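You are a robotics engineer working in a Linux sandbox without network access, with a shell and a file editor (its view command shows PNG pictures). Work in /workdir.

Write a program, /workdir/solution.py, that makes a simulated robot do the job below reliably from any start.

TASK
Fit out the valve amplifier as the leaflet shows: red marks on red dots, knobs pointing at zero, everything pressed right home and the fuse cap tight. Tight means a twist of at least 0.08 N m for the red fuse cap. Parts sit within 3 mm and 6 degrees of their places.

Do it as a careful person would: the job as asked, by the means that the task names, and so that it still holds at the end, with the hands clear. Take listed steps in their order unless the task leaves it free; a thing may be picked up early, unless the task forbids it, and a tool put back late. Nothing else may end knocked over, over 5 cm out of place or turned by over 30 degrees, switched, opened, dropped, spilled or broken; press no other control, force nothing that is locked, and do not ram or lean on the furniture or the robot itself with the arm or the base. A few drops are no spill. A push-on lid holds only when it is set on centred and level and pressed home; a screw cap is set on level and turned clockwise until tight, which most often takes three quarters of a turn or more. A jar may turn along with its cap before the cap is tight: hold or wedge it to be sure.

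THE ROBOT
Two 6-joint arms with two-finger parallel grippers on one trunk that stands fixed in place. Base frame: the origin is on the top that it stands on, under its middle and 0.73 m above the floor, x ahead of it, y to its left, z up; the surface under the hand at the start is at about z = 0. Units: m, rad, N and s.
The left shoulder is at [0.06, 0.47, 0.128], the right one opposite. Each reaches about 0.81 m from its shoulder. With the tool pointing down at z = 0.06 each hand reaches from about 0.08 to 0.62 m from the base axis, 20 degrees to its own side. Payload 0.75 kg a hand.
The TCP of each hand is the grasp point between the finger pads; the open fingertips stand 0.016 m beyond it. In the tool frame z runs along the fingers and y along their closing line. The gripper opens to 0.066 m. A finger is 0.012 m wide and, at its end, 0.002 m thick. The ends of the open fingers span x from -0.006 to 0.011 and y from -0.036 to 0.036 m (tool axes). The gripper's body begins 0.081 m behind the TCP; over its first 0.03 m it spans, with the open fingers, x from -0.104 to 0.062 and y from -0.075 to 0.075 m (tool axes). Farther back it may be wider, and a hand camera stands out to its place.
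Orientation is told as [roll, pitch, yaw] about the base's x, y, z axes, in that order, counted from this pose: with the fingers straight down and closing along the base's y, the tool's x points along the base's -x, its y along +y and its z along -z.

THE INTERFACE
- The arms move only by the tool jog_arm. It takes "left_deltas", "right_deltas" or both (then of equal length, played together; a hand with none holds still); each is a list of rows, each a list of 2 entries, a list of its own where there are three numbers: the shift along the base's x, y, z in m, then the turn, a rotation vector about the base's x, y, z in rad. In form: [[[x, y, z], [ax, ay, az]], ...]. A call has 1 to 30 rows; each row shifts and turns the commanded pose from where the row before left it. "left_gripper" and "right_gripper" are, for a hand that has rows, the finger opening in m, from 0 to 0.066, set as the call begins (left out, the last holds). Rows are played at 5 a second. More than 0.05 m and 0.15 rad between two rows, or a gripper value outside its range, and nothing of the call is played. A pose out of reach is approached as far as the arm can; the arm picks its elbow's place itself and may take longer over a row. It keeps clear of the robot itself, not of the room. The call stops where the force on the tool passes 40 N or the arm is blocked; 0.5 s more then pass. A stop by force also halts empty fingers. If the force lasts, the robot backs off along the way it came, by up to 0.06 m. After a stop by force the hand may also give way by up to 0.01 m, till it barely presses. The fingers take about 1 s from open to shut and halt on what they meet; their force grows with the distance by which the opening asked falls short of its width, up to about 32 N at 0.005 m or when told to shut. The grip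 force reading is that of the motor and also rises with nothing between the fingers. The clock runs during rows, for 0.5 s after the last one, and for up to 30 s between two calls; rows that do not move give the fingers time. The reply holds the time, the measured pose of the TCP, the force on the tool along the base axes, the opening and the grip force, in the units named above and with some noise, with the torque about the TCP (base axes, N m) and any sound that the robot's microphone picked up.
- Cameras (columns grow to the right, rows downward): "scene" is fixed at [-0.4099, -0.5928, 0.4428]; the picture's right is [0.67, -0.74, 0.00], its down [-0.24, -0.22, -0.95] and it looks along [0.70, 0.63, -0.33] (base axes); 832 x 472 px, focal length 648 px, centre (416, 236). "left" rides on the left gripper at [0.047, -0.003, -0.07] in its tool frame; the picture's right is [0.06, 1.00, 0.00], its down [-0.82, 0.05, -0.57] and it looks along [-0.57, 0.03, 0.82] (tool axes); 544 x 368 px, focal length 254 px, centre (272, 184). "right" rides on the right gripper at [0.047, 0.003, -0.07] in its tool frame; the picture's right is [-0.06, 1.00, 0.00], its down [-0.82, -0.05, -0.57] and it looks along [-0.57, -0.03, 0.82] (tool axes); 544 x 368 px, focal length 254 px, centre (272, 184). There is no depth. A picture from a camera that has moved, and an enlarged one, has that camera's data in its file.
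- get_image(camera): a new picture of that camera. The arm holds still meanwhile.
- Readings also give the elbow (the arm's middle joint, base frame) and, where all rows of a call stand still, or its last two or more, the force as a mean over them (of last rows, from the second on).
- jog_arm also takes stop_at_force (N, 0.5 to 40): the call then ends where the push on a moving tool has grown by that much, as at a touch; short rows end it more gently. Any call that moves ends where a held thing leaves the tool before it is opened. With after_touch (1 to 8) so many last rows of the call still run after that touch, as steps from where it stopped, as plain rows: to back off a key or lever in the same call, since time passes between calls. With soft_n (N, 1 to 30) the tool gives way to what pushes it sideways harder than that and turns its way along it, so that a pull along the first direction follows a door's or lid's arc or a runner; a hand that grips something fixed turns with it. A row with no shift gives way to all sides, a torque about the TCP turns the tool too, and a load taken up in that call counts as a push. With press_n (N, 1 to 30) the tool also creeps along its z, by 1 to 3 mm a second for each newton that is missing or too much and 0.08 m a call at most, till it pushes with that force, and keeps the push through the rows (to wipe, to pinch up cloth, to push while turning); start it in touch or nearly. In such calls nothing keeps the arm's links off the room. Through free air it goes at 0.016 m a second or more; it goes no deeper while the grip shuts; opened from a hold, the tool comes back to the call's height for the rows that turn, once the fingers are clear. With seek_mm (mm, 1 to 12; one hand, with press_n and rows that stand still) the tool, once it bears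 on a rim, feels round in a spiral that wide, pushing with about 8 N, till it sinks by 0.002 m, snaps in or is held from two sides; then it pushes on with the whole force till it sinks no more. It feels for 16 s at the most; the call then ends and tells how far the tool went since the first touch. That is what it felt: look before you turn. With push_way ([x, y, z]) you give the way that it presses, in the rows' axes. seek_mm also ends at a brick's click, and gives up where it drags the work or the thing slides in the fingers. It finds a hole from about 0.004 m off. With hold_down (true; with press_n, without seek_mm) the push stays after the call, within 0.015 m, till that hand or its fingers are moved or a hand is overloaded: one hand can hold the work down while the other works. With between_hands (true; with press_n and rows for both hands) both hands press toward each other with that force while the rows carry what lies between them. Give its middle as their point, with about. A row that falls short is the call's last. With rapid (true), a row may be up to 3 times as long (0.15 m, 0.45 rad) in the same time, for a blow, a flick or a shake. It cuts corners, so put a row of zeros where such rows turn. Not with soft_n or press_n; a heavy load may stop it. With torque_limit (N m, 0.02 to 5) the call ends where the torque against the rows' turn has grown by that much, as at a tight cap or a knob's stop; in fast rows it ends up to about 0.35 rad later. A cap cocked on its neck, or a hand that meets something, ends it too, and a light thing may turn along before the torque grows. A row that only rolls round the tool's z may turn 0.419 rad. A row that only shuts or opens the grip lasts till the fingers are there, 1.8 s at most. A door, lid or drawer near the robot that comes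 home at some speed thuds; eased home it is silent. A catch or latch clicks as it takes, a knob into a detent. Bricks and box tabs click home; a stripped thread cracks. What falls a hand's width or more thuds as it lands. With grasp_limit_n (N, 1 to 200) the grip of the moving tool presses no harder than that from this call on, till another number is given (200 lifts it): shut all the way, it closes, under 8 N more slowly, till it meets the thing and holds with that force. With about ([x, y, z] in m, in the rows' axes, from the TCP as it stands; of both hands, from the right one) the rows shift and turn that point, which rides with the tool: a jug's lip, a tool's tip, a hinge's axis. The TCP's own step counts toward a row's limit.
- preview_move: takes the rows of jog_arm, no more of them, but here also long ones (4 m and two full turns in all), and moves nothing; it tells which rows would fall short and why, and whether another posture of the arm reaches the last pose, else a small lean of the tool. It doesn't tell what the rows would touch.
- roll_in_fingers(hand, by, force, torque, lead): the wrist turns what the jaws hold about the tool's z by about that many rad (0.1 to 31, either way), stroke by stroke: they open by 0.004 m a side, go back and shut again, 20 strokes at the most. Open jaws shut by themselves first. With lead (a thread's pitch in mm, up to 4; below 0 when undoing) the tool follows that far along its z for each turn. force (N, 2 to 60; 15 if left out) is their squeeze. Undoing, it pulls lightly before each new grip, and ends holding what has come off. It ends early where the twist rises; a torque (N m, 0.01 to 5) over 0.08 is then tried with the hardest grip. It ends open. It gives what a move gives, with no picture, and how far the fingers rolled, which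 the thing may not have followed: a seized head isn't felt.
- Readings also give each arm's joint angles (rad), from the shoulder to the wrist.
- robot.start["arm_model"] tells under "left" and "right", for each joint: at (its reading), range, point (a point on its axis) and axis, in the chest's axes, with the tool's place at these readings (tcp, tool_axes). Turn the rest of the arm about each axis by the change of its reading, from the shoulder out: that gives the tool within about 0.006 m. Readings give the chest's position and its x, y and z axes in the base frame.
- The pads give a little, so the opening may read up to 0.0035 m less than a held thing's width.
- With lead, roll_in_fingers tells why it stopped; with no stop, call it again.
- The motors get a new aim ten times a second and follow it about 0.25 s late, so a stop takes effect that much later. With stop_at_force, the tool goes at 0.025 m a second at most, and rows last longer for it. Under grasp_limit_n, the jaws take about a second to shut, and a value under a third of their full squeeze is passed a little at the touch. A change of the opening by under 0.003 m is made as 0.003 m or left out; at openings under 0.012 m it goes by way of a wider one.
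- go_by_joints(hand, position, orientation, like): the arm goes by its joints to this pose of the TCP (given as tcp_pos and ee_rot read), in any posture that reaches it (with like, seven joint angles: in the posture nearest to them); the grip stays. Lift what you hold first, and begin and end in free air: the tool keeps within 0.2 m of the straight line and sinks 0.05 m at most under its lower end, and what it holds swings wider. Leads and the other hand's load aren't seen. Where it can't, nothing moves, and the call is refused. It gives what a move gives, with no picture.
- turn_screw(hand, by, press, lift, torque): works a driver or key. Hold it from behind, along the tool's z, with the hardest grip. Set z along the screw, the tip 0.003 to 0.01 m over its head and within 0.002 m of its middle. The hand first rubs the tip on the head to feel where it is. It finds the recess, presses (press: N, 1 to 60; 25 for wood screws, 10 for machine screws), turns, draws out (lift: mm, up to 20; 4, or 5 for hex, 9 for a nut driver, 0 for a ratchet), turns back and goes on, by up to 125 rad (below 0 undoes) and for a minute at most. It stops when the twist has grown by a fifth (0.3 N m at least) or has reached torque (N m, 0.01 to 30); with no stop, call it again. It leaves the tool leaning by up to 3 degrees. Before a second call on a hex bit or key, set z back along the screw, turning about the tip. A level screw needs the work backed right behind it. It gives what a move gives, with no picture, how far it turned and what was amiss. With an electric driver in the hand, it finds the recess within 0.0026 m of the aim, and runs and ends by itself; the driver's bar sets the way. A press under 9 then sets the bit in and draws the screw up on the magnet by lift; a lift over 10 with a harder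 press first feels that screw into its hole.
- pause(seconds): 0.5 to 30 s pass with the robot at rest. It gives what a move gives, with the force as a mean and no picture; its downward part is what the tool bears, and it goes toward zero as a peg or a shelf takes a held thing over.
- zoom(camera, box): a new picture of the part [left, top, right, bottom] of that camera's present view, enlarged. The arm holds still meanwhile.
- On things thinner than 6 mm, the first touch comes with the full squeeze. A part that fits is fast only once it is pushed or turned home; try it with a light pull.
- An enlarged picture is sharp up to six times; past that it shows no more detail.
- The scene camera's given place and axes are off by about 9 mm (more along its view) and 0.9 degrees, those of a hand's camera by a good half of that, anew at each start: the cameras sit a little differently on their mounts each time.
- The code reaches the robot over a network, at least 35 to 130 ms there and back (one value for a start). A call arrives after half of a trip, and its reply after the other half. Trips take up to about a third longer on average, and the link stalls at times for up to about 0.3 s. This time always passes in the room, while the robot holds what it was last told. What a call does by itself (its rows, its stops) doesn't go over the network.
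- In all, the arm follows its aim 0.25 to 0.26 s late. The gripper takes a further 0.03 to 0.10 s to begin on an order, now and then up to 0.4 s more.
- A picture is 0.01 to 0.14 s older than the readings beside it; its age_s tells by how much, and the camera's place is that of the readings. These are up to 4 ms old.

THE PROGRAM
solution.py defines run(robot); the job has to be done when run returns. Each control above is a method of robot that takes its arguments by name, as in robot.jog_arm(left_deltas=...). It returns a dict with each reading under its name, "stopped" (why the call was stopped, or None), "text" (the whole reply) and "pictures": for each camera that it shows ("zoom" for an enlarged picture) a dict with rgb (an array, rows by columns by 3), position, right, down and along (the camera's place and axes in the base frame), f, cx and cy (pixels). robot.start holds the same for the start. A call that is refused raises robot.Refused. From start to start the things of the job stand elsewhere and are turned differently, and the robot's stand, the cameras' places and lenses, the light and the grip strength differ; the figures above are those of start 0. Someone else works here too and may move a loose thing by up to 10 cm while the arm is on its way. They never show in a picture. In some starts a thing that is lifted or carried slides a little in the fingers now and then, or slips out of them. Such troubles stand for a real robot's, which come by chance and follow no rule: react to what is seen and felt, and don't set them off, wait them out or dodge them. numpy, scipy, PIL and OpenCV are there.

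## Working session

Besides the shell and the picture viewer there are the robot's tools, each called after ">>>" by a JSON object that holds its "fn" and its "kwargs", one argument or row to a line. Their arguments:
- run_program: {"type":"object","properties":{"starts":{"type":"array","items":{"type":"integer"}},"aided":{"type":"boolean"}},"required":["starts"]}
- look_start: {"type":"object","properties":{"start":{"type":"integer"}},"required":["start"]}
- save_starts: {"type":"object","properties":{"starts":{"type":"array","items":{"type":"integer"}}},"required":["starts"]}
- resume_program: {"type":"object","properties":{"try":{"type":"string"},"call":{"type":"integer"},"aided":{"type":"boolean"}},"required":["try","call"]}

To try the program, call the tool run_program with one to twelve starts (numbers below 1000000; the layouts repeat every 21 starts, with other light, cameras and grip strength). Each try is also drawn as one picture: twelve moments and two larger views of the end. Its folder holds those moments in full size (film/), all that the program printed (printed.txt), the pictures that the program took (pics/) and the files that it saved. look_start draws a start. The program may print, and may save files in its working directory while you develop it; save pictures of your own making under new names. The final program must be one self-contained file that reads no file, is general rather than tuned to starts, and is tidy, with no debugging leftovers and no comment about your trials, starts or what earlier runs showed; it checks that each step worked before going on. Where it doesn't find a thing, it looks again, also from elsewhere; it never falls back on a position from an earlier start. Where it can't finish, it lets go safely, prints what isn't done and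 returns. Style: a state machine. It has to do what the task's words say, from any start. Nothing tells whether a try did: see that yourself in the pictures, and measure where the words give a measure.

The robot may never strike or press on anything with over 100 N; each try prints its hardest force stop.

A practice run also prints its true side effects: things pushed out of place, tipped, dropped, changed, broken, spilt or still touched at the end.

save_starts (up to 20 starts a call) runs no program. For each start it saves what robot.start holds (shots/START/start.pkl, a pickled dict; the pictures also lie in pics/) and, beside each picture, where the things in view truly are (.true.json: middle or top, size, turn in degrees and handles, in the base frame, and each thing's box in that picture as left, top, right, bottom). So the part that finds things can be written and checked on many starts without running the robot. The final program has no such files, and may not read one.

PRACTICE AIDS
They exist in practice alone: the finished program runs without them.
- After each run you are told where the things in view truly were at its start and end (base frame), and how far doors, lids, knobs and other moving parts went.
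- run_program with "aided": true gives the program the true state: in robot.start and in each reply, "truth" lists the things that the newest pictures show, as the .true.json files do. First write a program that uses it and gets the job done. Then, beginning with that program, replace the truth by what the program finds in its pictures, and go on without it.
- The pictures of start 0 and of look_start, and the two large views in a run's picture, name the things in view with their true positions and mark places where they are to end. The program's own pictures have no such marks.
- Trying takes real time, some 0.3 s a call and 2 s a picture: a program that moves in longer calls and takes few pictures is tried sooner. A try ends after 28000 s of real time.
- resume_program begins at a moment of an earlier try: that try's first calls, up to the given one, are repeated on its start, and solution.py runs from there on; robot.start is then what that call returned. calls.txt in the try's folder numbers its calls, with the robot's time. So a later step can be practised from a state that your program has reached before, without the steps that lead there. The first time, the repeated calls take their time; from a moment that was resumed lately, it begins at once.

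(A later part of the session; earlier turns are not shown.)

```bash
cd /workdir; cat src/80_handling.py
```

```text
# ------------------------------------------------------------------------------------------------
# Looking closely, taking and setting down
# ------------------------------------------------------------------------------------------------

def close_look(arm, thing, margin):
    """A picture enlarged round a thing."""
    return arm.look(moved(thing.pose, thing.kind.balls[:, :3]), margin)


def go_and_look(cell, thing, tilts, liking=None):
    """Looks at a thing from close by, with the nearer camera if it can; liking rates the directions to look from."""
    distance = max(0.2, 2.0 * length(np.ptp(thing.kind.shape.corners, axis=0)))
    points = moved(thing.pose, thing.kind.balls[:, :3])
    points = points[points[:, 2] > floor_under(thing)][::max(1, len(points) // 12)]
    nearer = cell.nearest(thing.middle)
    for arm, shares in ((nearer, (1, 1.3)), (nearer, (0.7, 1.7)), (cell.other(nearer), (0.7, 1, 1.3, 1.7))):
        joints, far, tilt, azimuth = vantages(arm, thing.middle, distance * np.array(shares), DEG * np.array(tilts))
        if len(joints):
            costs = 0.12 * travel(arm.joints, joints) + far - 2 * cell.sees(arm, joints, points, thing).mean(1)
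            costs += tilt if liking is None else -liking(-pointing(azimuth, tilt, 0)[:, :3, 2])
            cell.park(cell.other(arm))
            with suppress(NoWay):
                cell.go_to_best(arm, joints, costs)
                return close_look(arm, thing, 0.03)
    raise Setback(f"no camera can get at the {thing.kind.name}")


def fit_nearby(view, kind, thing):
    """The fit of that kind of thing about where the given one is thought to be."""
    radius = min(0.012 + thing.kind.size / 6, 0.028)
    if kind is FUSE:
        return fit_in_block(view, thing) if floor_under(thing) > 0 else find_near([view], FUSE, thing.middle, radius, FUSE.stances[1:])
    kept = fit_resting([view], Thing(kind, thing.pose), (8 * MM, *WIDE_REACHES[:3]))
    found = find_near([view], kind, thing.middle, radius, kind.stances + kind.perches * thing.perched)
    return kept if kept.score > found.score + 0.06 * (not thing.perched) else found


def locate(cell, thing):
    """Finds the thing's pose from close by, and tells it from its look-alike; returns the view.

    A thing that turns out to be some way off is looked at anew, since part of it may have been out of the picture.
    """
    tilts = (5, 20, 35, 50) if floor_under(thing) < 0 else (25, 35) if thing.kind is FUSE else (45, 55)
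    view, aim = go_and_look(cell, thing, tilts), thing
    for looks_left in (2, 1, 0):
        fit = fit_nearby(view, thing.kind, aim)
        found = Thing(thing.kind, fit.pose)
        if not looks_left or fit.score < FAINT_FIT or length(found.middle - aim.middle) < 0.012:
            break
        view, aim = close_look(view.arm, found, 0.035), found
    for other in cell.loose(LOOK_ALIKES.get(thing.kind))[:1]:
        rival = fit_nearby(view, other.kind, aim)
        trace("rival", score=rival.score)
        if rival.score > max(fit.score + 0.03, GOOD_FIT):
            thing.kind, other.kind, fit = other.kind, thing.kind, rival
    trace("locate", view=view, thing=thing, fit=fit)
    if fit.score < GOOD_FIT:
        raise cell.refute(thing)
    change = inverse(thing.pose) @ fit.pose
    thing.turn_known &= bool(length(place(change, thing.kind.shape.middle) - thing.kind.shape.middle) < 7 * MM and lean(change) < 0.15)
    thing.pose = fit.pose @ turn("z", -heading(change) * (thing.turn_known and bool(thing.kind.shape.marks)))
    return view


def search_near(cell, kind, point, radius=0.09):
    """Looks for a part round the point, however it may have come to rest there; returns it, or None."""
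    arm, steps = cell.nearest(point), np.linspace(-radius, radius, 5)
    area = plane(point[0] + steps, point[1] + steps, 0.03).reshape(-1, 3)
    joints, _, tilt, _ = vantages(arm, area.mean(0), [0.28, 0.34], DEG * np.array([5, 18, 30]))
    cell.park(cell.other(arm))
    costs = 0.1 * travel(arm.joints, joints) + 2 * tilt - 4 * in_sight(arm, joints, area).mean(1)
    cell.go_to_best(arm, joints, costs, [cylinder(2 * radius, 0, 0.165, *point[:2])])
    view = arm.look(area, kind.size / 3).without([body for thing in cell.things if thing.kind.holds for body in thing.bodies])
    stances = [rest for rest in kind.stances + kind.perches if rest.floor < 0]
    found = Thing(kind, find_near([view], kind, point, radius, stances, 1.5 * MM + kind.size / 40).pose)
    fit = rescored([view], kind, fit_resting([view], found, WIDE_REACHES[1:]))
    trace("search", view=view, thing=found, fit=replace(fit, support=np.zeros(len(kind.shape.body))))
    return Thing(kind, fit.pose) if fit.score > FAIR_FIT else None


def find_mark(cell, thing, view):
    """Finds how a part is turned about its axis, from as many sides as it takes.

    If the mark does not show, it is taken to be on the side that was seen least, unless the part
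    lies just as it was laid down, with the mark out of sight.
    """
    shape, turns = thing.kind.shape, circle(36)
    facing = place(thing.pose @ turn("z", turns), [0, -1, 0]) - place(thing.pose)
    unseen = np.ones(len(facing))
    for attempt in range(4):
        if attempt:
            view = go_and_look(cell, thing, (20, 35, 50, 60),
                               lambda ways: 4 * (ways @ facing.T > 0.45) @ unseen / unseen.sum())
        body = fit_resting([view], thing, WIDE_REACHES[:3], 4 * MM)
        turned = Thing(thing.kind, best_turn([view], shape, body.pose, floor_under(thing)))
        fit = fit_resting([view], turned, (2 * MM, 1.2 * MM), marks=True)
        trace("mark", view=view, thing=thing, fit=fit)
        if mark_shown(view, fit, shape):
            thing.pose, thing.turn_known = fit.pose, True
            return
        unseen *= 1 - 0.9 * np.clip(2 * facing @ unit(place(view.pose) - thing.middle), 0, 1)
        if thing.turn_known and facing[0, 2] < -0.5:
            return
    thing.turn_known &= bool(unseen[0] > 0.3 and not upright(thing.pose))
    if not thing.turn_known:
        thing.pose = thing.pose @ turn("z", turns[unseen.argmax()])


def way_in(tool):
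    """Tool poses on the way from the stand-off to the given one."""
    return tool @ shift(-UP * np.linspace(STAND_OFF, 0, 5)[:, None])


def last_look(arm, thing):
    """The pose of a thing as the hand that is about to take it sees it."""
    view = close_look(arm, thing, 0.012)
    in_fuse_block = thing.kind is FUSE and floor_under(thing) > 0
    fit = fit_in_block(view, thing) if in_fuse_block else fit_resting([view], thing, WIDE_REACHES[:3], 4 * MM)
    trace("last look", view=view, thing=thing, fit=fit)
    if fit.score < GOOD_FIT:
        raise Setback(f"the {thing.kind.name} does not show before the fingers")
    return fit.pose


def come_before(cell, arm, thing, grip):
    """Brings the open hand to the stand-off of a grip on a thing at rest, and has a last look from there."""
    cell.park(cell.other(arm))
    for _ in range(3):
        stand_off = way_in(thing.pose @ grip.pose)[:1]
        cell.go(arm, arm.reach(stand_off)[0], cell.free_gap(arm, thing, stand_off, grip.gap, WIDE_OPEN))
        expected, thing.pose = thing.pose, last_look(arm, thing)
        if length(place(thing.pose) - place(expected)) < 6 * MM:
            break


def come_in(arm, target, gap, play):
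    """Comes in from the stand-off with the fingers that far open; the play is what they have to spare."""
    onward = target[:3, 2]
    arm.set_gap(gap)
    arm.line(shift(-onward * 0.03) @ target)
    arm.settle(shift(-onward * 0.03) @ target, onward, tolerance=play / 6, tries=2)
    arm.line(target, 0.15)
    arm.settle(target, onward, tolerance=1.2 * MM, tries=2)


def close_on(arm, thing, grip, gap):
    """Comes in with the fingers that far open, and shuts them on the thing."""
    come_in(arm, thing.pose @ grip.pose, gap, gap - grip.width)
    arm.set_gap(0.0)
    trace("closed", arm=arm, thing=thing, grip=grip, target=thing.pose @ grip.pose, gap=gap)
    if not max(grip.width - 6 * MM, EMPTY_GAP) < arm.opening < grip.width + 3 * MM:
        arm.set_gap(gap)
        raise Setback(f"the fingers did not close on the {thing.kind.name}")
    arm.held, arm.grip = thing, replace(grip, pose=inverse(thing.pose) @ arm.tool)


def take(cell, arm, thing, grip):
    """Takes hold of a thing at rest and lifts it."""
    come_before(cell, arm, thing, grip)
    close_on(arm, thing, grip, cell.free_gap(arm, thing, way_in(thing.pose @ grip.pose), grip.gap, grip.width + 0.024))
    arm.back_off(UP)
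    update_hold(cell, arm)


def draw_clear(cell, arm, thing, hook, draw):
    """Sets one finger behind a lying part and draws it over the table."""
    come_before(cell, arm, thing, hook)
    come_in(arm, thing.pose @ hook.pose, hook.gap, 6 * MM)
    arm.line(shift(draw + UP * 2 * MM) @ thing.pose @ hook.pose, 0.08)
    trace("drawn", force=arm.reading("wrist_force"), miss=(place(arm.tool) - place(shift(draw) @ thing.pose @ hook.pose)).round(4))
    thing.pose, thing.turn_known = shift(draw) @ thing.pose, False
    arm.back_off(unit(UP - 3 * draw))


def hand_over(cell, giver, grip):
    """Gives the held part to the other hand, which takes it with that grip."""
    taker, thing = cell.other(giver), giver.held
    pose = meeting_place(cell, giver, grip)
    cell.park(taker)
    cell.go(giver, giver.reach(pose @ giver.grip.pose))
    check_hold(cell, giver)
    cell.go(taker, taker.reach(way_in(giver.carried().pose @ grip.pose)[0]), WIDE_OPEN)
    view = close_look(taker, giver.carried(), 0.012).without(finger_corners(giver.tool, giver.opening))
    fit = fit_outlines([view], thing.kind.shape.body, thing.pose, thing.pose @ shift(thing.kind.shape.middle),
                       [3 * MM, 3 * MM, 2 * MM, 0.02, 0.02, 1e-4], WIDE_REACHES[:3])
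    trace("offered", view=view, thing=thing, fit=fit)
    if fit.score > FAIR_FIT:
        thing.pose = fit.pose
    close_on(taker, thing, grip, grip.width + HAND_OVER_PLAY)
    giver.held = None
    giver.set_gap(giver.grip.width + HAND_OVER_PLAY)
    giver.back_off(-giver.tool[:3, 2], 0.09)
    update_hold(cell, taker)


def look_from_aside(cell, holder):
    """A view of a held part from the other hand's camera, which then goes back to where it was."""
    arm, thing = cell.other(holder), holder.carried()
    before, points = arm.joints, moved(thing.pose, thing.kind.balls[:, :3])
    joints, far, *_ = vantages(arm, thing.middle, thing.kind.size + np.array([0.13, 0.2, 0.28]), DEG * np.array([20, 45, 70]))
    shown = cell.sees(arm, joints, points[::len(points) // 12 + 1], more=arm_solids(holder, holder.joints)).mean(1)
    cell.go_to_best(arm, joints, 0.1 * travel(before, joints) + far - 3 * shown)
    view = close_look(arm, thing, 0.04).without(finger_corners(holder.tool, holder.opening))
    cell.go(arm, before)
    return view


def update_hold(cell, arm):
    """Finds how the part sits in the fingers; returns whether it has stayed.

    The hand's own camera looks, and the other one too if the part seems far from where it was.
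    """
    thing = arm.carried()
    if arm.has_lost_hold():
        raise Setback(f"the {thing.kind.name} slipped out of the fingers")
    view = close_look(arm, thing, 0.01)
    fit = fit_held([view], thing, arm.grip, (2.5 * MM, 1.5 * MM, MM), slack=0.1)
    slid = fit_held([view], thing, arm.grip, WIDE_REACHES)
    trace("slid", score=slid.score, kept=fit.score)
    if slid.score > fit.score + 0.08:
        fit = slid
    tool, expected = arm.tool, thing.pose
    if fit.score < PLAIN_FIT:
        views = [arm.look()]
        rival = rival_hold(views, thing, arm.grip, fit)
        if rival is not fit or fit.score < GOOD_FIT:
            with suppress(NoWay):
                views.append(look_from_aside(cell, arm))
                rival = rival_hold(views, Thing(thing.kind, expected), arm.grip, fit)
        fit = rival
    trace("held", view=view, thing=thing, fit=fit, arm=arm)
    if fit.score < GOOD_FIT:
        return True
    arm.grip.pose = inverse(fit.pose) @ tool
    corners = thing.kind.shape.corners
    return length(moved(fit.pose, corners) - moved(expected, corners)).max() < 8 * MM


def check_hold(cell, arm):
    if not update_hold(cell, arm):
        raise Slid(f"the {arm.held.kind.name} has slid in the fingers")


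def let_go(cell, arm):
    """Opens the fingers and draws them back."""
    thing, arm.held = arm.carried(), None
    arm.set_gap(cell.free_gap(arm, thing, arm.tool[None], arm.grip.gap, arm.grip.width + 0.02))
    arm.back_off(-arm.tool[:3, 2])


def correct_for_block(cell, arm, rest):
    """The rest in the valve block as the hand that holds a part over it sees it."""
    block, = cell.loose(VALVE_BLOCK)
    view = close_look(arm, block, 0.01).without([body for thing in cell.things if thing.kind in PLUG_INS for body in thing.bodies])
    fit = fit_resting([view], block, WIDE_REACHES[:3], 4 * MM)
    trace("block", view=view, thing=block, fit=fit)
    if fit.amount.sum() < 0.12:
        return rest
    if fit.score < GOOD_FIT:
        raise Missing(VALVE_BLOCK)
    change, block.pose = flattened(fit.pose) @ inverse(flattened(block.pose)), fit.pose
    return change @ rest


def set_down(cell, arm, rest):
    """Sets the held part down in a resting pose; one that stops on the rim of a block's hole feels for it."""
    thing = arm.held
    in_block = thing.kind in PLUG_INS and upright(rest) and np.isclose(rest[2, 3], BLOCK_TOP)
    spare = 5 * MM if in_block else 9 * MM
    rest = rest @ shift(-PINS_MIDDLE * in_block)
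    cell.park(cell.other(arm))
    cell.go(arm, arm.reach(shift(UP * STAND_OFF) @ rest @ arm.grip.pose))
    check_hold(cell, arm)
    if in_block:
        rest = correct_for_block(cell, arm, rest)
    feet = moved(inverse(arm.grip.pose), thing.kind.tips if upright(rest) else [thing.kind.shape.middle])
    above = shift(UP * (in_block * thing.kind.depth + spare)) @ rest @ arm.grip.pose
    arm.line(above, 0.15)
    arm.settle(above, -UP, feet)
    trace("above rest", arm=arm, thing=thing, rest=rest)

    def lower():
        distance = arm.carried().pose[2, 3] - rest[2, 3] + spare
        return arm.push(-UP, distance, feet.mean(0), lambda _: 4.0) - spare

    height = lower()
    if in_block and height > spare:
        arm.seek(-UP, 5)
        height = lower() if update_hold(cell, arm) else np.inf
    if height > spare or in_block and height < 0.7 * MM - spare:
        arm.back_off(UP)
        raise Missing(VALVE_BLOCK) if in_block else Setback(f"the {thing.kind.name} met something on its way down")
    let_go(cell, arm)
    thing.pose = shift(np.append(place(thing.pose)[:2] - place(rest)[:2], 0)) @ rest
```

```bash
cd /workdir; cat src/60_looking.py src/62_examining.py; sed -n 95,161p src/56_fitting.py
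```

```text
# ------------------------------------------------------------------------------------------------
# Where to look from, and finding out how the arms and cameras truly sit
# ------------------------------------------------------------------------------------------------

# Things are looked at this far above the picture's middle, where the fingers are not in the way.
SIGHT_LINE = turn("x", 23 * DEG)


def vantages(arm, target, distances, tilts, azimuths=circle(12), rolls=circle(12)):
    """Postures in reach that look at the target, with the distance, tilt and azimuth of each."""
    distance, tilt, azimuth, roll = grid(distances, tilts, azimuths, rolls)
    cameras = (shift(target) @ pointing(azimuth, tilt, roll) @ shift(-distance[:, None] * UP)
               @ inverse(SIGHT_LINE))
    joints = arm.solve(cameras @ inverse(arm.mount), margin=0.06)
    good = np.isfinite(joints[:, 0])
    return joints[good], distance[good], tilt[good], azimuth[good]


def in_sight(arm, joints, points):
    """For each posture, which points show in the picture beside the open fingers."""
    local = moved(inverse(tool_pose(arm.side, joints) @ arm.mount), points)
    across, down = np.moveaxis(local[..., :2] / np.maximum(local[..., 2:], 1e-3), -1, 0)
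    inside = (np.abs(across) < 0.98) & (np.abs(down) < 0.67)
    return inside & ((down < -0.24) | (np.abs(across - 0.04) < 0.26 + 0.3 * np.maximum(down, 0)))


def calibrate(arms, sightings, chassis):
    """Fits the joints' offsets and the cameras' mounts to sightings of the chassis.

    A sighting is a view and the camera's pose in the chassis frame. The chassis lies flat on the
    table and stays put from one sighting to the next, but for a jump when someone moves it.
    Returns how far each sighting disagrees, in mm.
    """
    mounts = [arm.given_mount for arm in arms]
    owners = np.array([arms.index(view.arm) for view, _ in sightings])
    motors = np.array([view.motors for view, _ in sightings])
    seen = inverse(np.array([camera for _, camera in sightings])) @ shift(UP * PLATE)
    level = shift(UP * PLATE)
    weights = np.array([1, 1, 1, 0.25, 0.25, 0.25]) / MM
    spread = np.tile([0.05, 0.02, 0.02, 0.06, 0.04, 0.06, 0.004, 0.004, 0.008, 0.012, 0.012, 0.012], len(arms))

    def plates(x):
        poses = np.empty_like(seen)
        for index, (arm, own) in enumerate(zip(arms, x.reshape(-1, 12))):
            mine = owners == index
            poses[mine] = tool_pose(arm.side, motors[mine] + own[:6]) @ mounts[index] @ motion(own[6:]) @ seen[mine]
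        return inverse(chassis @ level) @ poses

    def misses(x, scale):
        errors = numbers(plates(x)) * weights
        groups = [errors[:, 2:5]] + [(errors[step:] - errors[:-step])[:, [0, 1, 5]] / 2 for step in (1, 2, 3)]
        softened = [group / (1 + (group ** 2).sum(1, keepdims=True) / scale ** 2) ** 0.45 for group in groups]
        return np.concatenate([group.ravel() / 0.4 for group in softened] + [x / spread])

    x = np.zeros(12 * len(arms))
    for scale in (30, 8, 3, 1.5):
        x = least_squares(misses, x, x_scale=spread, args=(scale,), method="lm").x
    for arm, mount, own in zip(arms, mounts, x.reshape(-1, 12)):
        arm.offsets, arm.mount = own[:6], mount @ motion(own[6:])
    return length((numbers(plates(x)) * weights)[:, 2:5])
# ------------------------------------------------------------------------------------------------
# Fitting things at rest and things in a hand
# ------------------------------------------------------------------------------------------------

FAINT_FIT, GOOD_FIT, FAIR_FIT, PLAIN_FIT = 0.18, 0.3, 0.35, 0.5
WIDE_REACHES = 5 * MM, 3 * MM, 1.5 * MM, MM
# How far an arm's readings may be off, and a view that is placed by the chassis's marks.
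ARM_ERROR, VIEW_ERROR = 2 * MM, 0.4 * MM


def floor_under(thing):
    """The height below which a thing that stands in a block is hidden."""
    return thing.kind.stances[0].floor if upright(thing.pose) and thing.pose[2, 3] > 2.5 * MM else -1.0


def fit_resting(views, thing, reaches, slack=0.01, marks=False):
    """Fits a thing that rests as before, up to about the slack from where it was."""
    shape = thing.kind.shape
    if upright(thing.pose):
        frame, tumble = on_table(*thing.middle[:2], heading(thing.pose), thing.middle[2]), (0.01, 0.01)
    else:
        frame = on_table(*thing.middle[:2], np.arctan2(thing.pose[1, 2], thing.pose[0, 2]), thing.middle[2])
        tumble = (0.15 if marks else 0.005, 8 * slack if thing.perched else 0.015)
    spin = 0.2 if marks or not upright(thing.pose) or len(thing.kind.stances[0].turns) > 1 else 1e-4
    return fit_outlines(views, shape.pieces if marks else shape.body, thing.pose, frame,
                        [slack, slack, slack if thing.perched else 1.2 * MM, *tumble, spin], reaches, floor_under(thing))


def find_near(views, kind, point, radius, stances=None, cell=2 * MM, tries=4):
    """The best fit of a thing of that kind, resting in any way, within the radius of the point."""
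    steps = np.arange(-round(radius / cell), round(radius / cell) + 1) * cell
    shifts = plane(steps, steps, 0.0).reshape(-1, 3)
    fits = []
    for rest in stances or kind.stances:
        poses = on_table(point[0], point[1], rest.turns) @ rest.pose
        scores = sum(scan_outline(view, kind.shape.body, poses, shifts, cell, floor=rest.floor,
                                  spacing=max(1.5 * cell, kind.size / 30)) for view in views)
        fits += [(fit_resting(views, Thing(kind, guess), (2.5 * cell, 3 * MM, 1.5 * MM)), rest.odds)
                 for guess in likeliest(kind.shape, poses, shifts, scores, tries)]
    return max(fits, key=lambda entry: entry[0].score * entry[1])[0]


def fit_in_block(view, fuse):
    """Fits the fuse where its block holds it; by itself it shows too little, since it mirrors the wood."""
    block = find_near([view], FUSE_BLOCK, fuse.middle, 0.02)
    pose = shift(place(block.pose @ FUSE.stances[0].pose) - place(fuse.pose)) @ fuse.pose
    fit = fit_resting([view], Thing(FUSE, pose), (1.2 * MM, MM), 0.4 * MM)
    return fit if block.score > GOOD_FIT else block


def find_holder(view, expected, radius):
    """The fit of the fuse holder on the plate, within the radius of the expected pose."""
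    steps = np.arange(-radius, radius + MM / 2, MM)
    shifts = plane(steps, steps, 0.0).reshape(-1, 3) @ expected[:3, :3].T
    start = shift(shifts[scan_outline(view, HOLDER_SHAPE.body, expected[None], shifts, MM).argmax()]) @ expected
    return fit_outlines([view], HOLDER_SHAPE.body, expected, expected, [radius, radius, 0.7 * MM, 1e-4, 1e-4, 1e-4],
                        (2 * MM, 1.2 * MM), start=start)


def mark_shown(view, fit, shape):
    """Whether the fit found the mark that tells a part's turn: by its edges, or as redder than beside it."""
    index = len(shape.body)
    line = shape.marks[0].corners.mean(0) + np.outer(np.linspace(-4, 4, 9), UP * MM)
    colours = sample(view.logs(0.7), view.project(moved(fit.pose @ turn("z", np.array([0, -0.35, 0.35])), line)))
    on, *beside = np.median(colours[..., 0] - colours[..., 1], 1)
    return fit.amount[index] > 0.012 and (fit.support[index] > 0.5 or on - min(beside) > 0.3)


def pivot(thing, grip):
    """The frame between the pads that hold a part: y across them and z along the part."""
    frame = thing.pose @ grip.pose @ shift(UP * grip.back)
    frame[:3, 0] = unit(np.cross(frame[:3, 1], thing.pose[:3, 2] - 1e-3 * frame[:3, 2]))
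    frame[:3, 2] = np.cross(frame[:3, 0], frame[:3, 1])
    return frame


def likely_errors(kind):
    """Poses in a part's frame to begin fits from, where its edges could be taken for each other."""
    if kind is FUSE:
        return shift(np.outer([0, -5, 5], UP * MM))
    return turn("z", DEG * np.array([0, -7, 7] if kind.shape.marks else [0]))


def best_fit(fits):
    return max(fits, key=lambda fit: fit.score)


def fit_held(views, thing, grip, reaches, slack=1.0, starts=(np.eye(4),), **options):
    """Fits a part that the fingers hold; it can slide and swing between the pads, and roll a little."""
    roll = 0.15 * slack if thing.kind.shape.marks else 0.015
    doubt = [4 * MM * slack, 1.5 * MM, 5 * MM * slack, 0.015, thing.kind.swing * slack, roll]
    return best_fit(fit_outlines(views, thing.kind.shape.pieces, thing.pose, pivot(thing, grip), doubt, reaches,
                                 start=thing.pose @ start, **options) for start in starts)


def search_held(views, thing, grip):
    """Fits a part that may have slid or swung far between the pads; a fit counts for more if more of it shows."""
    frame, cell = pivot(thing, grip), 2 * MM
    poses = frame @ turn("y", DEG * np.arange(-120, 121, 5)) @ inverse(frame) @ thing.pose
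    along, aside = grid(np.arange(-14, 15) * cell, np.arange(-9, 10) * cell)
    shifts = np.outer(along, frame[:3, 2]) + np.outer(aside, frame[:3, 0])
    scores = sum(scan_outline(view, thing.kind.shape.body, poses, shifts, cell, spacing=thing.kind.size / 30) for view in views)
    fits = [fit_held(views, Thing(thing.kind, guess), replace(grip, pose=inverse(guess) @ thing.pose @ grip.pose),
                     WIDE_REACHES, play=ARM_ERROR * np.eye(3))
            for guess in likeliest(thing.kind.shape, poses, shifts, scores, 8)]
    return max(fits, key=lambda fit: fit.score * fit.amount.sum() ** 0.35)


def rival_hold(views, thing, grip, fit):
    """The fit of a held part, or one elsewhere between the pads that suits the views clearly better."""
    swung = search_held(views, thing, grip)
    stayed = fit_held(views, Thing(thing.kind, fit.pose), grip, (1.5 * MM, MM), slack=0.1, play=ARM_ERROR * np.eye(3))
    trace("swung", views=views, thing=thing, fit=swung, stayed=stayed.score)
    return swung if swung.score > stayed.score + 0.12 else fit
        rows = []
        for index, view in enumerate(views):
            view = view.taken_from(shift(play @ x[6:]) @ view.pose) if index else view
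            line = outline(view, pieces, current @ inverse(frame) @ pose, spacing, floor=floor)
            if len(line.owners) >= 4:
                offsets, strengths, scale = edge_candidates(view, pieces, line, reach)
                local = moved(inverse(current), line.points)
                nudged = [view.project(moved(frame @ motion(x[:6] + 1e-5 * nudge), local)) for nudge in np.eye(6)]
                slopes = np.einsum("knd,nd->nk", nudged - line.pixels, line.normals) / 1e-5 / scale[:, None]
                slopes = np.hstack([slopes, -slopes[:, :3] @ frame[:3, :3].T @ play * (index > 0)])
                rows.append((offsets, strengths, slopes, line.owners, np.maximum(0.2 * MM, 0.6 / scale)))
        if not rows:
            return Fit(pose, 0.0, np.zeros(len(pieces)), np.zeros(len(pieces)), np.zeros(3))
        offsets, strengths, slopes, owners, noise = map(np.concatenate, zip(*rows))
        change = np.zeros(9)
        for share in np.geomspace(1 / 2, 1 / 6, 8):
            blur = np.maximum(noise, reach * share)
            belief = strengths * np.exp(-0.5 * ((offsets - (slopes @ change)[:, None]) / blur[:, None]) ** 2)
            total = belief.sum(1) + 1e-9
            trust = 0.3 * weights[owners] * total / (total + 0.15) / blur ** 2
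            normal = slopes.T @ (slopes * trust[:, None]) + np.diag(1 / doubt ** 2)
            change = np.linalg.solve(normal, slopes.T @ (trust * (belief * offsets).sum(1) / total) - x / doubt ** 2)
        x = x + change
    misses = (offsets - (slopes @ change)[:, None]) / (1.6 * noise[:, None])
    hits = (strengths * np.exp(-0.5 * misses ** 2)).max(1)
    amount = np.bincount(owners, minlength=len(pieces)) * spacing
    support = np.bincount(owners, hits, len(pieces)) * spacing / (amount + 1e-9)
    score = (support * amount) @ weights / (amount @ weights)
    return Fit(frame @ motion(x) @ inverse(frame) @ pose, score, support, amount, play @ x[6:])


def scan_outline(view, pieces, poses, shifts, cell, hiders=None, floor=-1.0, spacing=None):
    """How strongly edges support each pose moved by each shift: poses by shifts, in metres of outline."""
    weights = np.array([piece.weight for piece in pieces])
    spacing = spacing or 1.5 * cell
    scale = view.focal / length(place(poses[0]) - place(view.pose))
    step = max(1.0, 0.7 * cell * scale)
    logs = view.logs(0.6 * step)
    scores = np.zeros((len(poses), len(shifts)))
    for index, pose in enumerate(poses):
        line = outline(view, pieces, pose, spacing, hiders, floor)
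        if len(line.owners):
            pixels = view.project(line.points[:, None] + shifts)
            normals = step * line.normals[:, None]
            drop = contrast(pieces, line.owners, sample(logs, pixels - normals) - sample(logs, pixels + normals))
            gain = drop * np.abs(drop) / (drop ** 2 + CLEAR_EDGE ** 2) * view.shows_well(pixels)
            scores[index] = spacing * weights[line.owners] @ (np.maximum(gain, -0.3) - 0.15)
    return scores


def likeliest(shape, poses, shifts, scores, count):
    """The shifted poses that scored best in a scan, each some way from those that did better."""
    rows, columns = np.unravel_index(np.argsort(-scores, axis=None)[:1500], scores.shape)
    guesses, chosen = shift(shifts[columns]) @ poses[rows], []
    while len(guesses) and len(chosen) < count:
        chosen.append(guesses[0])
        ends = moved(guesses, [shape.corners.min(0), shape.corners.max(0)])
        guesses = guesses[length(ends - ends[0]).max(1) > 7 * MM]
    return chosen


def best_turn(views, shape, pose, floor=-1.0, turns=circle(72)):
    """The pose turned about its own z so that the marks fit best."""
    poses = pose @ turn("z", turns)
    scores = sum(scan_outline(view, shape.marks, poses, np.zeros((1, 3)), 0.8 * MM, shape.pieces, floor)[:, 0]
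                 for view in views)
    return poses[scores.argmax()]
```

```bash
cd /workdir; cat src/70_cell.py
```

```text
# ------------------------------------------------------------------------------------------------
# The work cell: both arms and what is known about the things round them
# ------------------------------------------------------------------------------------------------

UNSURVEYED = [box([-0.1, -0.7, 0], [0.8, 0.7, 0.15]), box([0.52, -0.25, 0], [0.8, 0.36, 0.27])]


class Cell:
    """With unrest above zero, choices stray from the cheapest, so that a new try differs from the last."""

    def __init__(self, robot):
        self.link = Link(robot)
        self.arms = [Arm(self.link, name) for name in SIDES]
        self.chassis = None
        self.things, self.refuted = [], []
        self.clutter = UNSURVEYED
        self.random = np.random.default_rng(0)
        self.unrest = 0.0

    def varied(self, costs):
        return costs + self.unrest * self.random.random(np.shape(costs))

    def other(self, arm):
        return self.arms[1 - self.arms.index(arm)]

    def nearest(self, point):
        return min(self.arms, key=lambda arm: length(point - shoulder_of(arm.side)))

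    @property
    def holder(self):
        return next((arm for arm in self.arms if arm.held), None)

    @property
    def fitted(self):
        return [thing for thing in self.things if thing.home is not None]

    @property
    def in_hand(self):
        return [arm.carried() for arm in self.arms if arm.held]

    def loose(self, kind):
        return [thing for thing in self.things if thing.kind is kind and thing.home is None]

    def refute(self, thing):
        """Forgets a thing that is not where it was; returns the setback that this is."""
        self.things.remove(thing)
        self.refuted.append(thing)
        return Missing(thing.kind)

    def set_chassis(self, pose):
        self.chassis = flattened(pose)
        for thing in self.fitted:
            thing.pose = self.chassis @ thing.home

    # Free space

    def furniture(self, but=None):
        """The solids that stand on the table."""
        held = [arm.held for arm in self.arms]
        solids = [solid for thing in self.things if thing is not but and thing not in held for solid in thing.solids]
        if self.chassis is not None:
            solids += [solid.at(self.chassis) for solid in CHASSIS_SOLIDS]
        return [*solids, *ROBOT_BODY, *WORK_LIMITS, *self.clutter]

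    def solids(self, arm):
        other = self.other(arm)
        carried = other.carried().solids if other.held else []
        return [TABLE, *self.furniture(), *arm_solids(other, other.joints), *carried]

    def room(self, arm):
        """How far the arm and its load are from everything else."""
        return arm_clearance(arm, arm.joints[None], self.solids(arm), arm.gap, arm.load)[0]

    def free_gap(self, arm, thing, tools, least, most):
        """The widest gap of the fingers that keeps them clear of all but the thing at the tool poses."""
        def room(gap):
            return np.array([arm_clearance(arm, arm.reach(tools), solids, gap) for solids in (self.furniture(thing), [TABLE])])

        needed = np.minimum(room(least) - 0.5 * MM, 4 * MM)
        return next((gap for gap in np.arange(min(most, WIDE_OPEN), least, -3.5 * MM) if np.all(room(gap) > needed)), least)

    def go(self, arm, goal, gap=None, more=()):
        """Takes the arm through free space to the goal joints."""
        width = arm.gap if gap is None else max(gap, arm.gap)
        for path, pace in routes(arm, goal, [*self.solids(arm), *more], width, arm.load, self.random):
            if arm.can_follow(path):
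                return arm.follow(path, min(pace, 0.7 if arm.held else 1.0), gap)
        arm.refused.append(goal)
        raise NoWay(f"no free way for the {arm.name} arm")

    def go_to_best(self, arm, postures, costs, more=(), margin=0.025):
        """Goes to the cheapest free posture that there is a way to; returns its index."""
        order = np.argsort(self.varied(costs))
        gap = None if arm.held else WIDE_OPEN
        solids = [*self.solids(arm), *more]
        free = (index for batch in np.array_split(order, len(order) // 60 + 1)
                for index in batch[arm_clearance(arm, postures[batch], solids, gap or arm.gap, arm.load) > margin])
        for index in itertools.islice((index for index in free if arm.leeway(postures[index]) > 0), 5):
            try:
                self.go(arm, postures[index], gap)
                return index
            except NoWay:
                continue
        raise NoWay(f"no free posture for the {arm.name} arm")

    def park(self, arm):
        rest = np.array([0.15 * -arm.side, -0.6, 1.85, 0, 1.7, 0]) + arm.offsets
        if np.abs(arm.joints - rest)[:3].max() > 0.1:
            self.go(arm, rest)

    # Looking round

    def sees(self, arm, joints, points, but=None, more=()):
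        """For each posture, which of the points show in the picture with nothing in front of them."""
        eyes, which = np.unique(place(tool_pose(arm.side, joints) @ arm.mount).round(3), axis=0, return_inverse=True)
        steps = np.geomspace(0.008, 0.2, 18)[:, None]
        rays = points[:, None] + unit(eyes[:, None] - points)[:, :, None] * steps
        clear = clearance(rays, np.zeros(len(steps)), [*self.furniture(but), *more]) > 0
        return clear[which.ravel()] & in_sight(arm, joints, points)

    def find_chassis(self, arm, doubt):
        """Looks where the chassis was, then over the middle of the table, till it shows."""
        places = [(0.34, 0.0), (0.42, 0.05), (0.25, 0.0), (0.34, 0.15), (0.34, -0.15)]
        for x, y in places if self.chassis is None else [self.chassis[:2, 3], *places]:
            joints, _, tilt, _ = vantages(arm, [x, y, PLATE], [0.36], DEG * np.array([10, 20, 30]))
            area = plane(x + np.linspace(-0.15, 0.15, 5), y + np.linspace(-0.2, 0.2, 5), PLATE).reshape(-1, 3)
            costs = 0.1 * travel(arm.joints, joints) + tilt - 3 * in_sight(arm, joints, area).mean(1)
            self.go_to_best(arm, joints, costs, UNSURVEYED)
            chassis, seen = search_chassis(arm.look(), doubt, self.chassis)
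            if len(seen) >= 6:
                chassis, seen = search_chassis(arm.look(moved(chassis, SPOT_PLACES), 0.02), doubt, chassis)
            trace("chassis", count=len(seen), chassis=chassis, arm=arm)
            if len(seen) >= 14:
                return self.set_chassis(chassis)
        raise Setback("the chassis is nowhere to be seen")

    def sight_chassis(self, arm, wanted=9):
        """Sightings of the chassis from postures as unlike each other as can be."""
        joints, *_ = vantages(arm, place(self.chassis, [-0.035, 0, PLATE]), [0.25, 0.31, 0.38],
                              DEG * np.array([8, 20, 32, 42]), circle(16), circle(16))
        shown = in_sight(arm, joints, moved(self.chassis, SPOT_PLACES)).mean(1)
        sightings, visited = [], [arm.joints]
        for _ in range(2 * wanted):
            novelty = np.min([length((joints - other) * [3, 2, 2, 2, 2, 0.5]) for other in visited], 0)
            costs = 0.15 * travel(arm.joints, joints) - novelty + 6 * np.maximum(0.85 - shown, 0)
            visited.append(joints[self.go_to_best(arm, joints, costs)])
            view = arm.look(moved(self.chassis, SPOT_PLACES), 0.045)
            found, seen = search_chassis(view, UNCALIBRATED)
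            if len(seen) >= 20:
                sightings.append((view, inverse(found) @ view.pose))
                self.set_chassis(found)
            if len(sightings) == wanted:
                return sightings
        raise Setback(f"the {arm.name} camera saw the chassis too seldom")

    def calibrate(self):
        sightings = []
        for arm in self.arms:
            self.park(self.other(arm))
            self.find_chassis(arm, UNCALIBRATED)
            sightings += self.sight_chassis(arm)
        errors = calibrate(self.arms, sightings, self.chassis)
        trace("calibrated", errors=errors.round(1))
        if np.percentile(errors, 75) > 2.0:
            raise Setback("the sightings of the chassis disagree")
        view, camera = sightings[-1]
        arm = view.arm
        self.set_chassis(tool_pose(arm.side, view.motors + arm.offsets) @ arm.mount @ inverse(camera))

    def overviews(self, arm):
        """Views that together cover the arm's half of the table, with all that is known left out."""
        cells = plane(np.arange(0.0, 0.58, 0.03), arm.side * np.arange(-0.06, 0.5, 0.03), 0.02).reshape(-1, 3)
        cells = cells[np.min([solid.distance(cells) for solid in ROBOT_BODY], 0) > 0]
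        targets = plane([0.08, 0.2, 0.32, 0.44, 0.52], arm.side * np.array([0.05, 0.2, 0.35]), 0.0).reshape(-1, 3)
        targets[:, :2] += min(self.unrest, 0.04) * self.random.normal(size=(len(targets), 2))
        joints = np.vstack([vantages(arm, target, [0.36], DEG * np.array([5, 18, 30]), circle(6))[0] for target in targets])
        sight = place(tool_pose(arm.side, joints) @ arm.mount)[:, None] - cells
        covers = in_sight(arm, joints, cells) & (unit(sight)[..., 2] > np.cos(42 * DEG))
        other = self.other(arm)
        known = [*ROBOT_BODY, *(solid.at(self.chassis) for solid in CHASSIS_SOLIDS), *arm_solids(other, other.joints),
                 *(solid for thing in self.fitted for solid in thing.solids)]
        need, views = np.ones(len(cells)), []
        while (need == 1).mean() > 0.02 and len(views) < 8:
            index = self.go_to_best(arm, joints, 3 * travel(arm.joints, joints) - covers @ need)
            loads = [solid for thing in self.in_hand for solid in thing.solids]
            views.append(arm.look().without([solid.corners for solid in known + loads]))
            need[covers[index]] *= 0.15
        return views

    def survey(self):
        """Finds anew all that is loose on the table."""
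        self.clutter, views = UNSURVEYED, []
        for arm in self.arms:
            self.park(self.other(arm))
            views += self.overviews(arm)
        known = self.fitted + self.in_hand
        earlier = [thing for thing in self.things if thing not in known]
        self.things, self.clutter = take_stock(views, known, earlier, self.refuted)
        trace("survey", views=views, cell=self)
```

```bash
cd /workdir; python3 exp/pr.py 040 | cut -c1-200 | head -40; python3 st.py 040 | cut -c1-220 | head -40; grep -n "def upright" -A4 src/10_geometry.py; grep -n "^PLATE\|^BLOCK_TOP\|SOCKET_TOP =\|FUSE_BLOCK_TOP" src/5*.py | head
```

```text
small valve 61 dz [-1.  -0.9 -0.1  0.9 46.4] dyaw [-4.3 -3.  -0.4  1.1  1.7] [('107', '41, 42', 46)]
large valve 30 dz [-0.9 -0.9 -0.6 -0.1  0. ] dyaw [-4.5 -3.5 -1.   0.3  0.3] []
capacitor 52 dz [-0.9 -0.8 -0.2  0.4  0.8] dyaw [-5.6 -5.2  0.   3.8  4.4] []
fuse 25 dz [-0.4 -0.2  0.2  0.9  1. ] dyaw [-83.1 -77.   16.1  79.6  81.2] []
fuse cap 28 dz [-1.3 -1.2 -0.2  2.5  2.8] dyaw [-83.9 -83.4  10.6  84.6  85.1] []
large knob 28 dz [-0.4 -0.2  0.3  1.   4. ] dyaw [-1.6 -1.4 -0.1  1.1  1.2] [('107', '157, 158', 4)]
small knob 25 dz [-0.5 -0.4  0.3  6.7  9.8] dyaw [-4.7 -4.4  0.2  1.8  2. ] [('120', '212, 213', 10), ('120', '214, 215', 4), ('120', '216, 217', 7)]
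guard 44 dz [-2.5 -2.2  0.2  1.7  2.7] dyaw [-0.8 -0.7  0.   0.7  1.3] []
small valve direct 22 seek ok 2 failed 0
large valve direct 11 seek ok 1 failed 0
capacitor direct 8 seek ok 4 failed 3
fuse direct 12 seek ok 0 failed 0
fuse cap direct 10 seek ok 2 failed 0
large knob direct 12 seek ok 0 failed 0
small knob direct 12 seek ok 0 failed 0
guard direct 12 seek ok 0 failed 0
# 040_start106
   [359|595] !! stopped in row 3 (left hand): it sank and bears again, or is held from two sides; the commanded pose is now the measured one 
   [533|860] SETBACK CHECK Setback the capacitor does not show in its place | check:3152
   [562|894] !! stopped in row 2 (left hand): the force on the tool passed its limit at 40 N (the readings are from after the stop); the commanded pose i
   [596|940] PRINT Not done: the capacitor stands 13 mm proud.
   [611|966] MOVED beech fuse block [0.235, -0.033, 0.008] -81.0 0 -> [0.233, -0.035, 0.008] -82.0 0
   [687|1059] MOVED ceramic fuse [0.362, -0.05, 0.053] -179.0 0 -> [0.362, -0.05, 0.052] -168.0 3
   [691|1066] !! stopped in row 3 (right hand): it sank and bears again, or is held from two sides; the commanded pose is now the measured one 
   [1014|1528] SETBACK SET_DOWN Slid the guard has slid in the fingers | set_down:3092 set_down:2551 check_hold:2519
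   [1103|1668] PRINT All parts are fitted.
   [1106|1668] END cpu 208 rss 470
    FINAL capacitor TRUE [-2 5 16] yaw 3 tilt 0
   done: svalv/L3 svalv/L2 lvalv capac/L2/nosnap/P2 fuse cap lknob sknob guard/L2
# 040_start107
   [765|1227] SETBACK BRING Setback the chassis is not where it was | bring:3111 arrive:2754 look:2697
   [832|1335] MOVED small cream knob [0.161, 0.131, 0.01] -153.0 0 -> [0.113, 0.193, 0.01] -151.0 0
   [832|1335] SETBACK TAKE Setback the small knob does not show before the fingers | take:3082 take:2437 come_before:2409 last_look:2399
   [839|1345] SETBACK LOCATE Missing the small knob has to be looked for | locate:3060 locate:2336
   [972|1525] PRINT All parts are fitted.
   [975|1525] END cpu 218 rss 497
   done: svalv svalv/L2 lvalv/L2 capac/L4 fuse cap lknob sknob guard
# 040_start109
   [307|498] MOVED large valve [0.407, 0.259, 0.018] 132.0 86 -> [0.428, 0.248, 0.018] 0.0 86
   [512|818] SETBACK ALIGN Setback the capacitor does not come to rest over its place | align:3117 align:2769
   [564|920] !! stopped in row 8 (left hand): the held thing left the tool; the commanded pose is now the measured one 
   [564|920] SETBACK TAKE Setback the left arm was held up: stopped in row 8 (left hand): the held thing left the tool; the commanded pose is now the mea
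   [684|1106] MOVED beech fuse block [0.16, -0.057, 0.008] -97.0 0 -> [0.158, -0.061, 0.008] -97.0 0
   [1080|1644] PRINT All parts are fitted.
   [1083|1644] END cpu 237 rss 512
   done: svalv svalv/L2 lvalv/L2 capac/L4 fuse cap lknob sknob guard/L2
# 040_start110
   [469|748] MOVED ceramic fuse [0.354, -0.03, 0.053] -96.0 0 -> [0.355, -0.03, 0.053] -100.0 2
   [860|1340] PRINT All parts are fitted.
   [863|1340] END cpu 164 rss 495
   done: svalv svalv lvalv capac/L2 fuse cap lknob/L2 sknob guard/L2
# 040_start112
   [433|729] !! stopped in row 3 (right hand): it sank and bears again, or is held from two sides; the commanded pose is now the measured one 
   [871|1366] PRINT All parts are fitted.
   [874|1366] END cpu 163 rss 508
   done: svalv svalv/L2 lvalv/L2 capac/L2 fuse cap lknob sknob guard/L2
72:def upright(pose):
73-    return lean(pose) < 12 * DEG
74-
75-
76-def wrapped(angle):
src/52_chassis.py:5:PLATE = 0.048
src/52_chassis.py:6:SOCKET_TOP = PLATE + 3 * MM
src/54_shapes.py:99:BLOCK_TOP, FUSE_BLOCK_TOP = 21 * MM, 16 * MM
src/58_things.py:102:            [stance(FUSE_SHAPE, lowest=5 * MM, floor=FUSE_BLOCK_TOP), stance(FUSE_SHAPE, 90, circle(36)[:18], odds=0.5),
src/58_things.py:115:FUSE_BLOCK = Kind("fuse block", FUSE_BLOCK_SHAPE, [box([-0.02, -0.02, 0], [0.02, 0.02, FUSE_BLOCK_TOP])],
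src/58_things.py:129:    block, holes = (FUSE_BLOCK, [UP * FUSE_BLOCK_TOP]) if kind is FUSE else (VALVE_BLOCK, BLOCK_HOLES)
```

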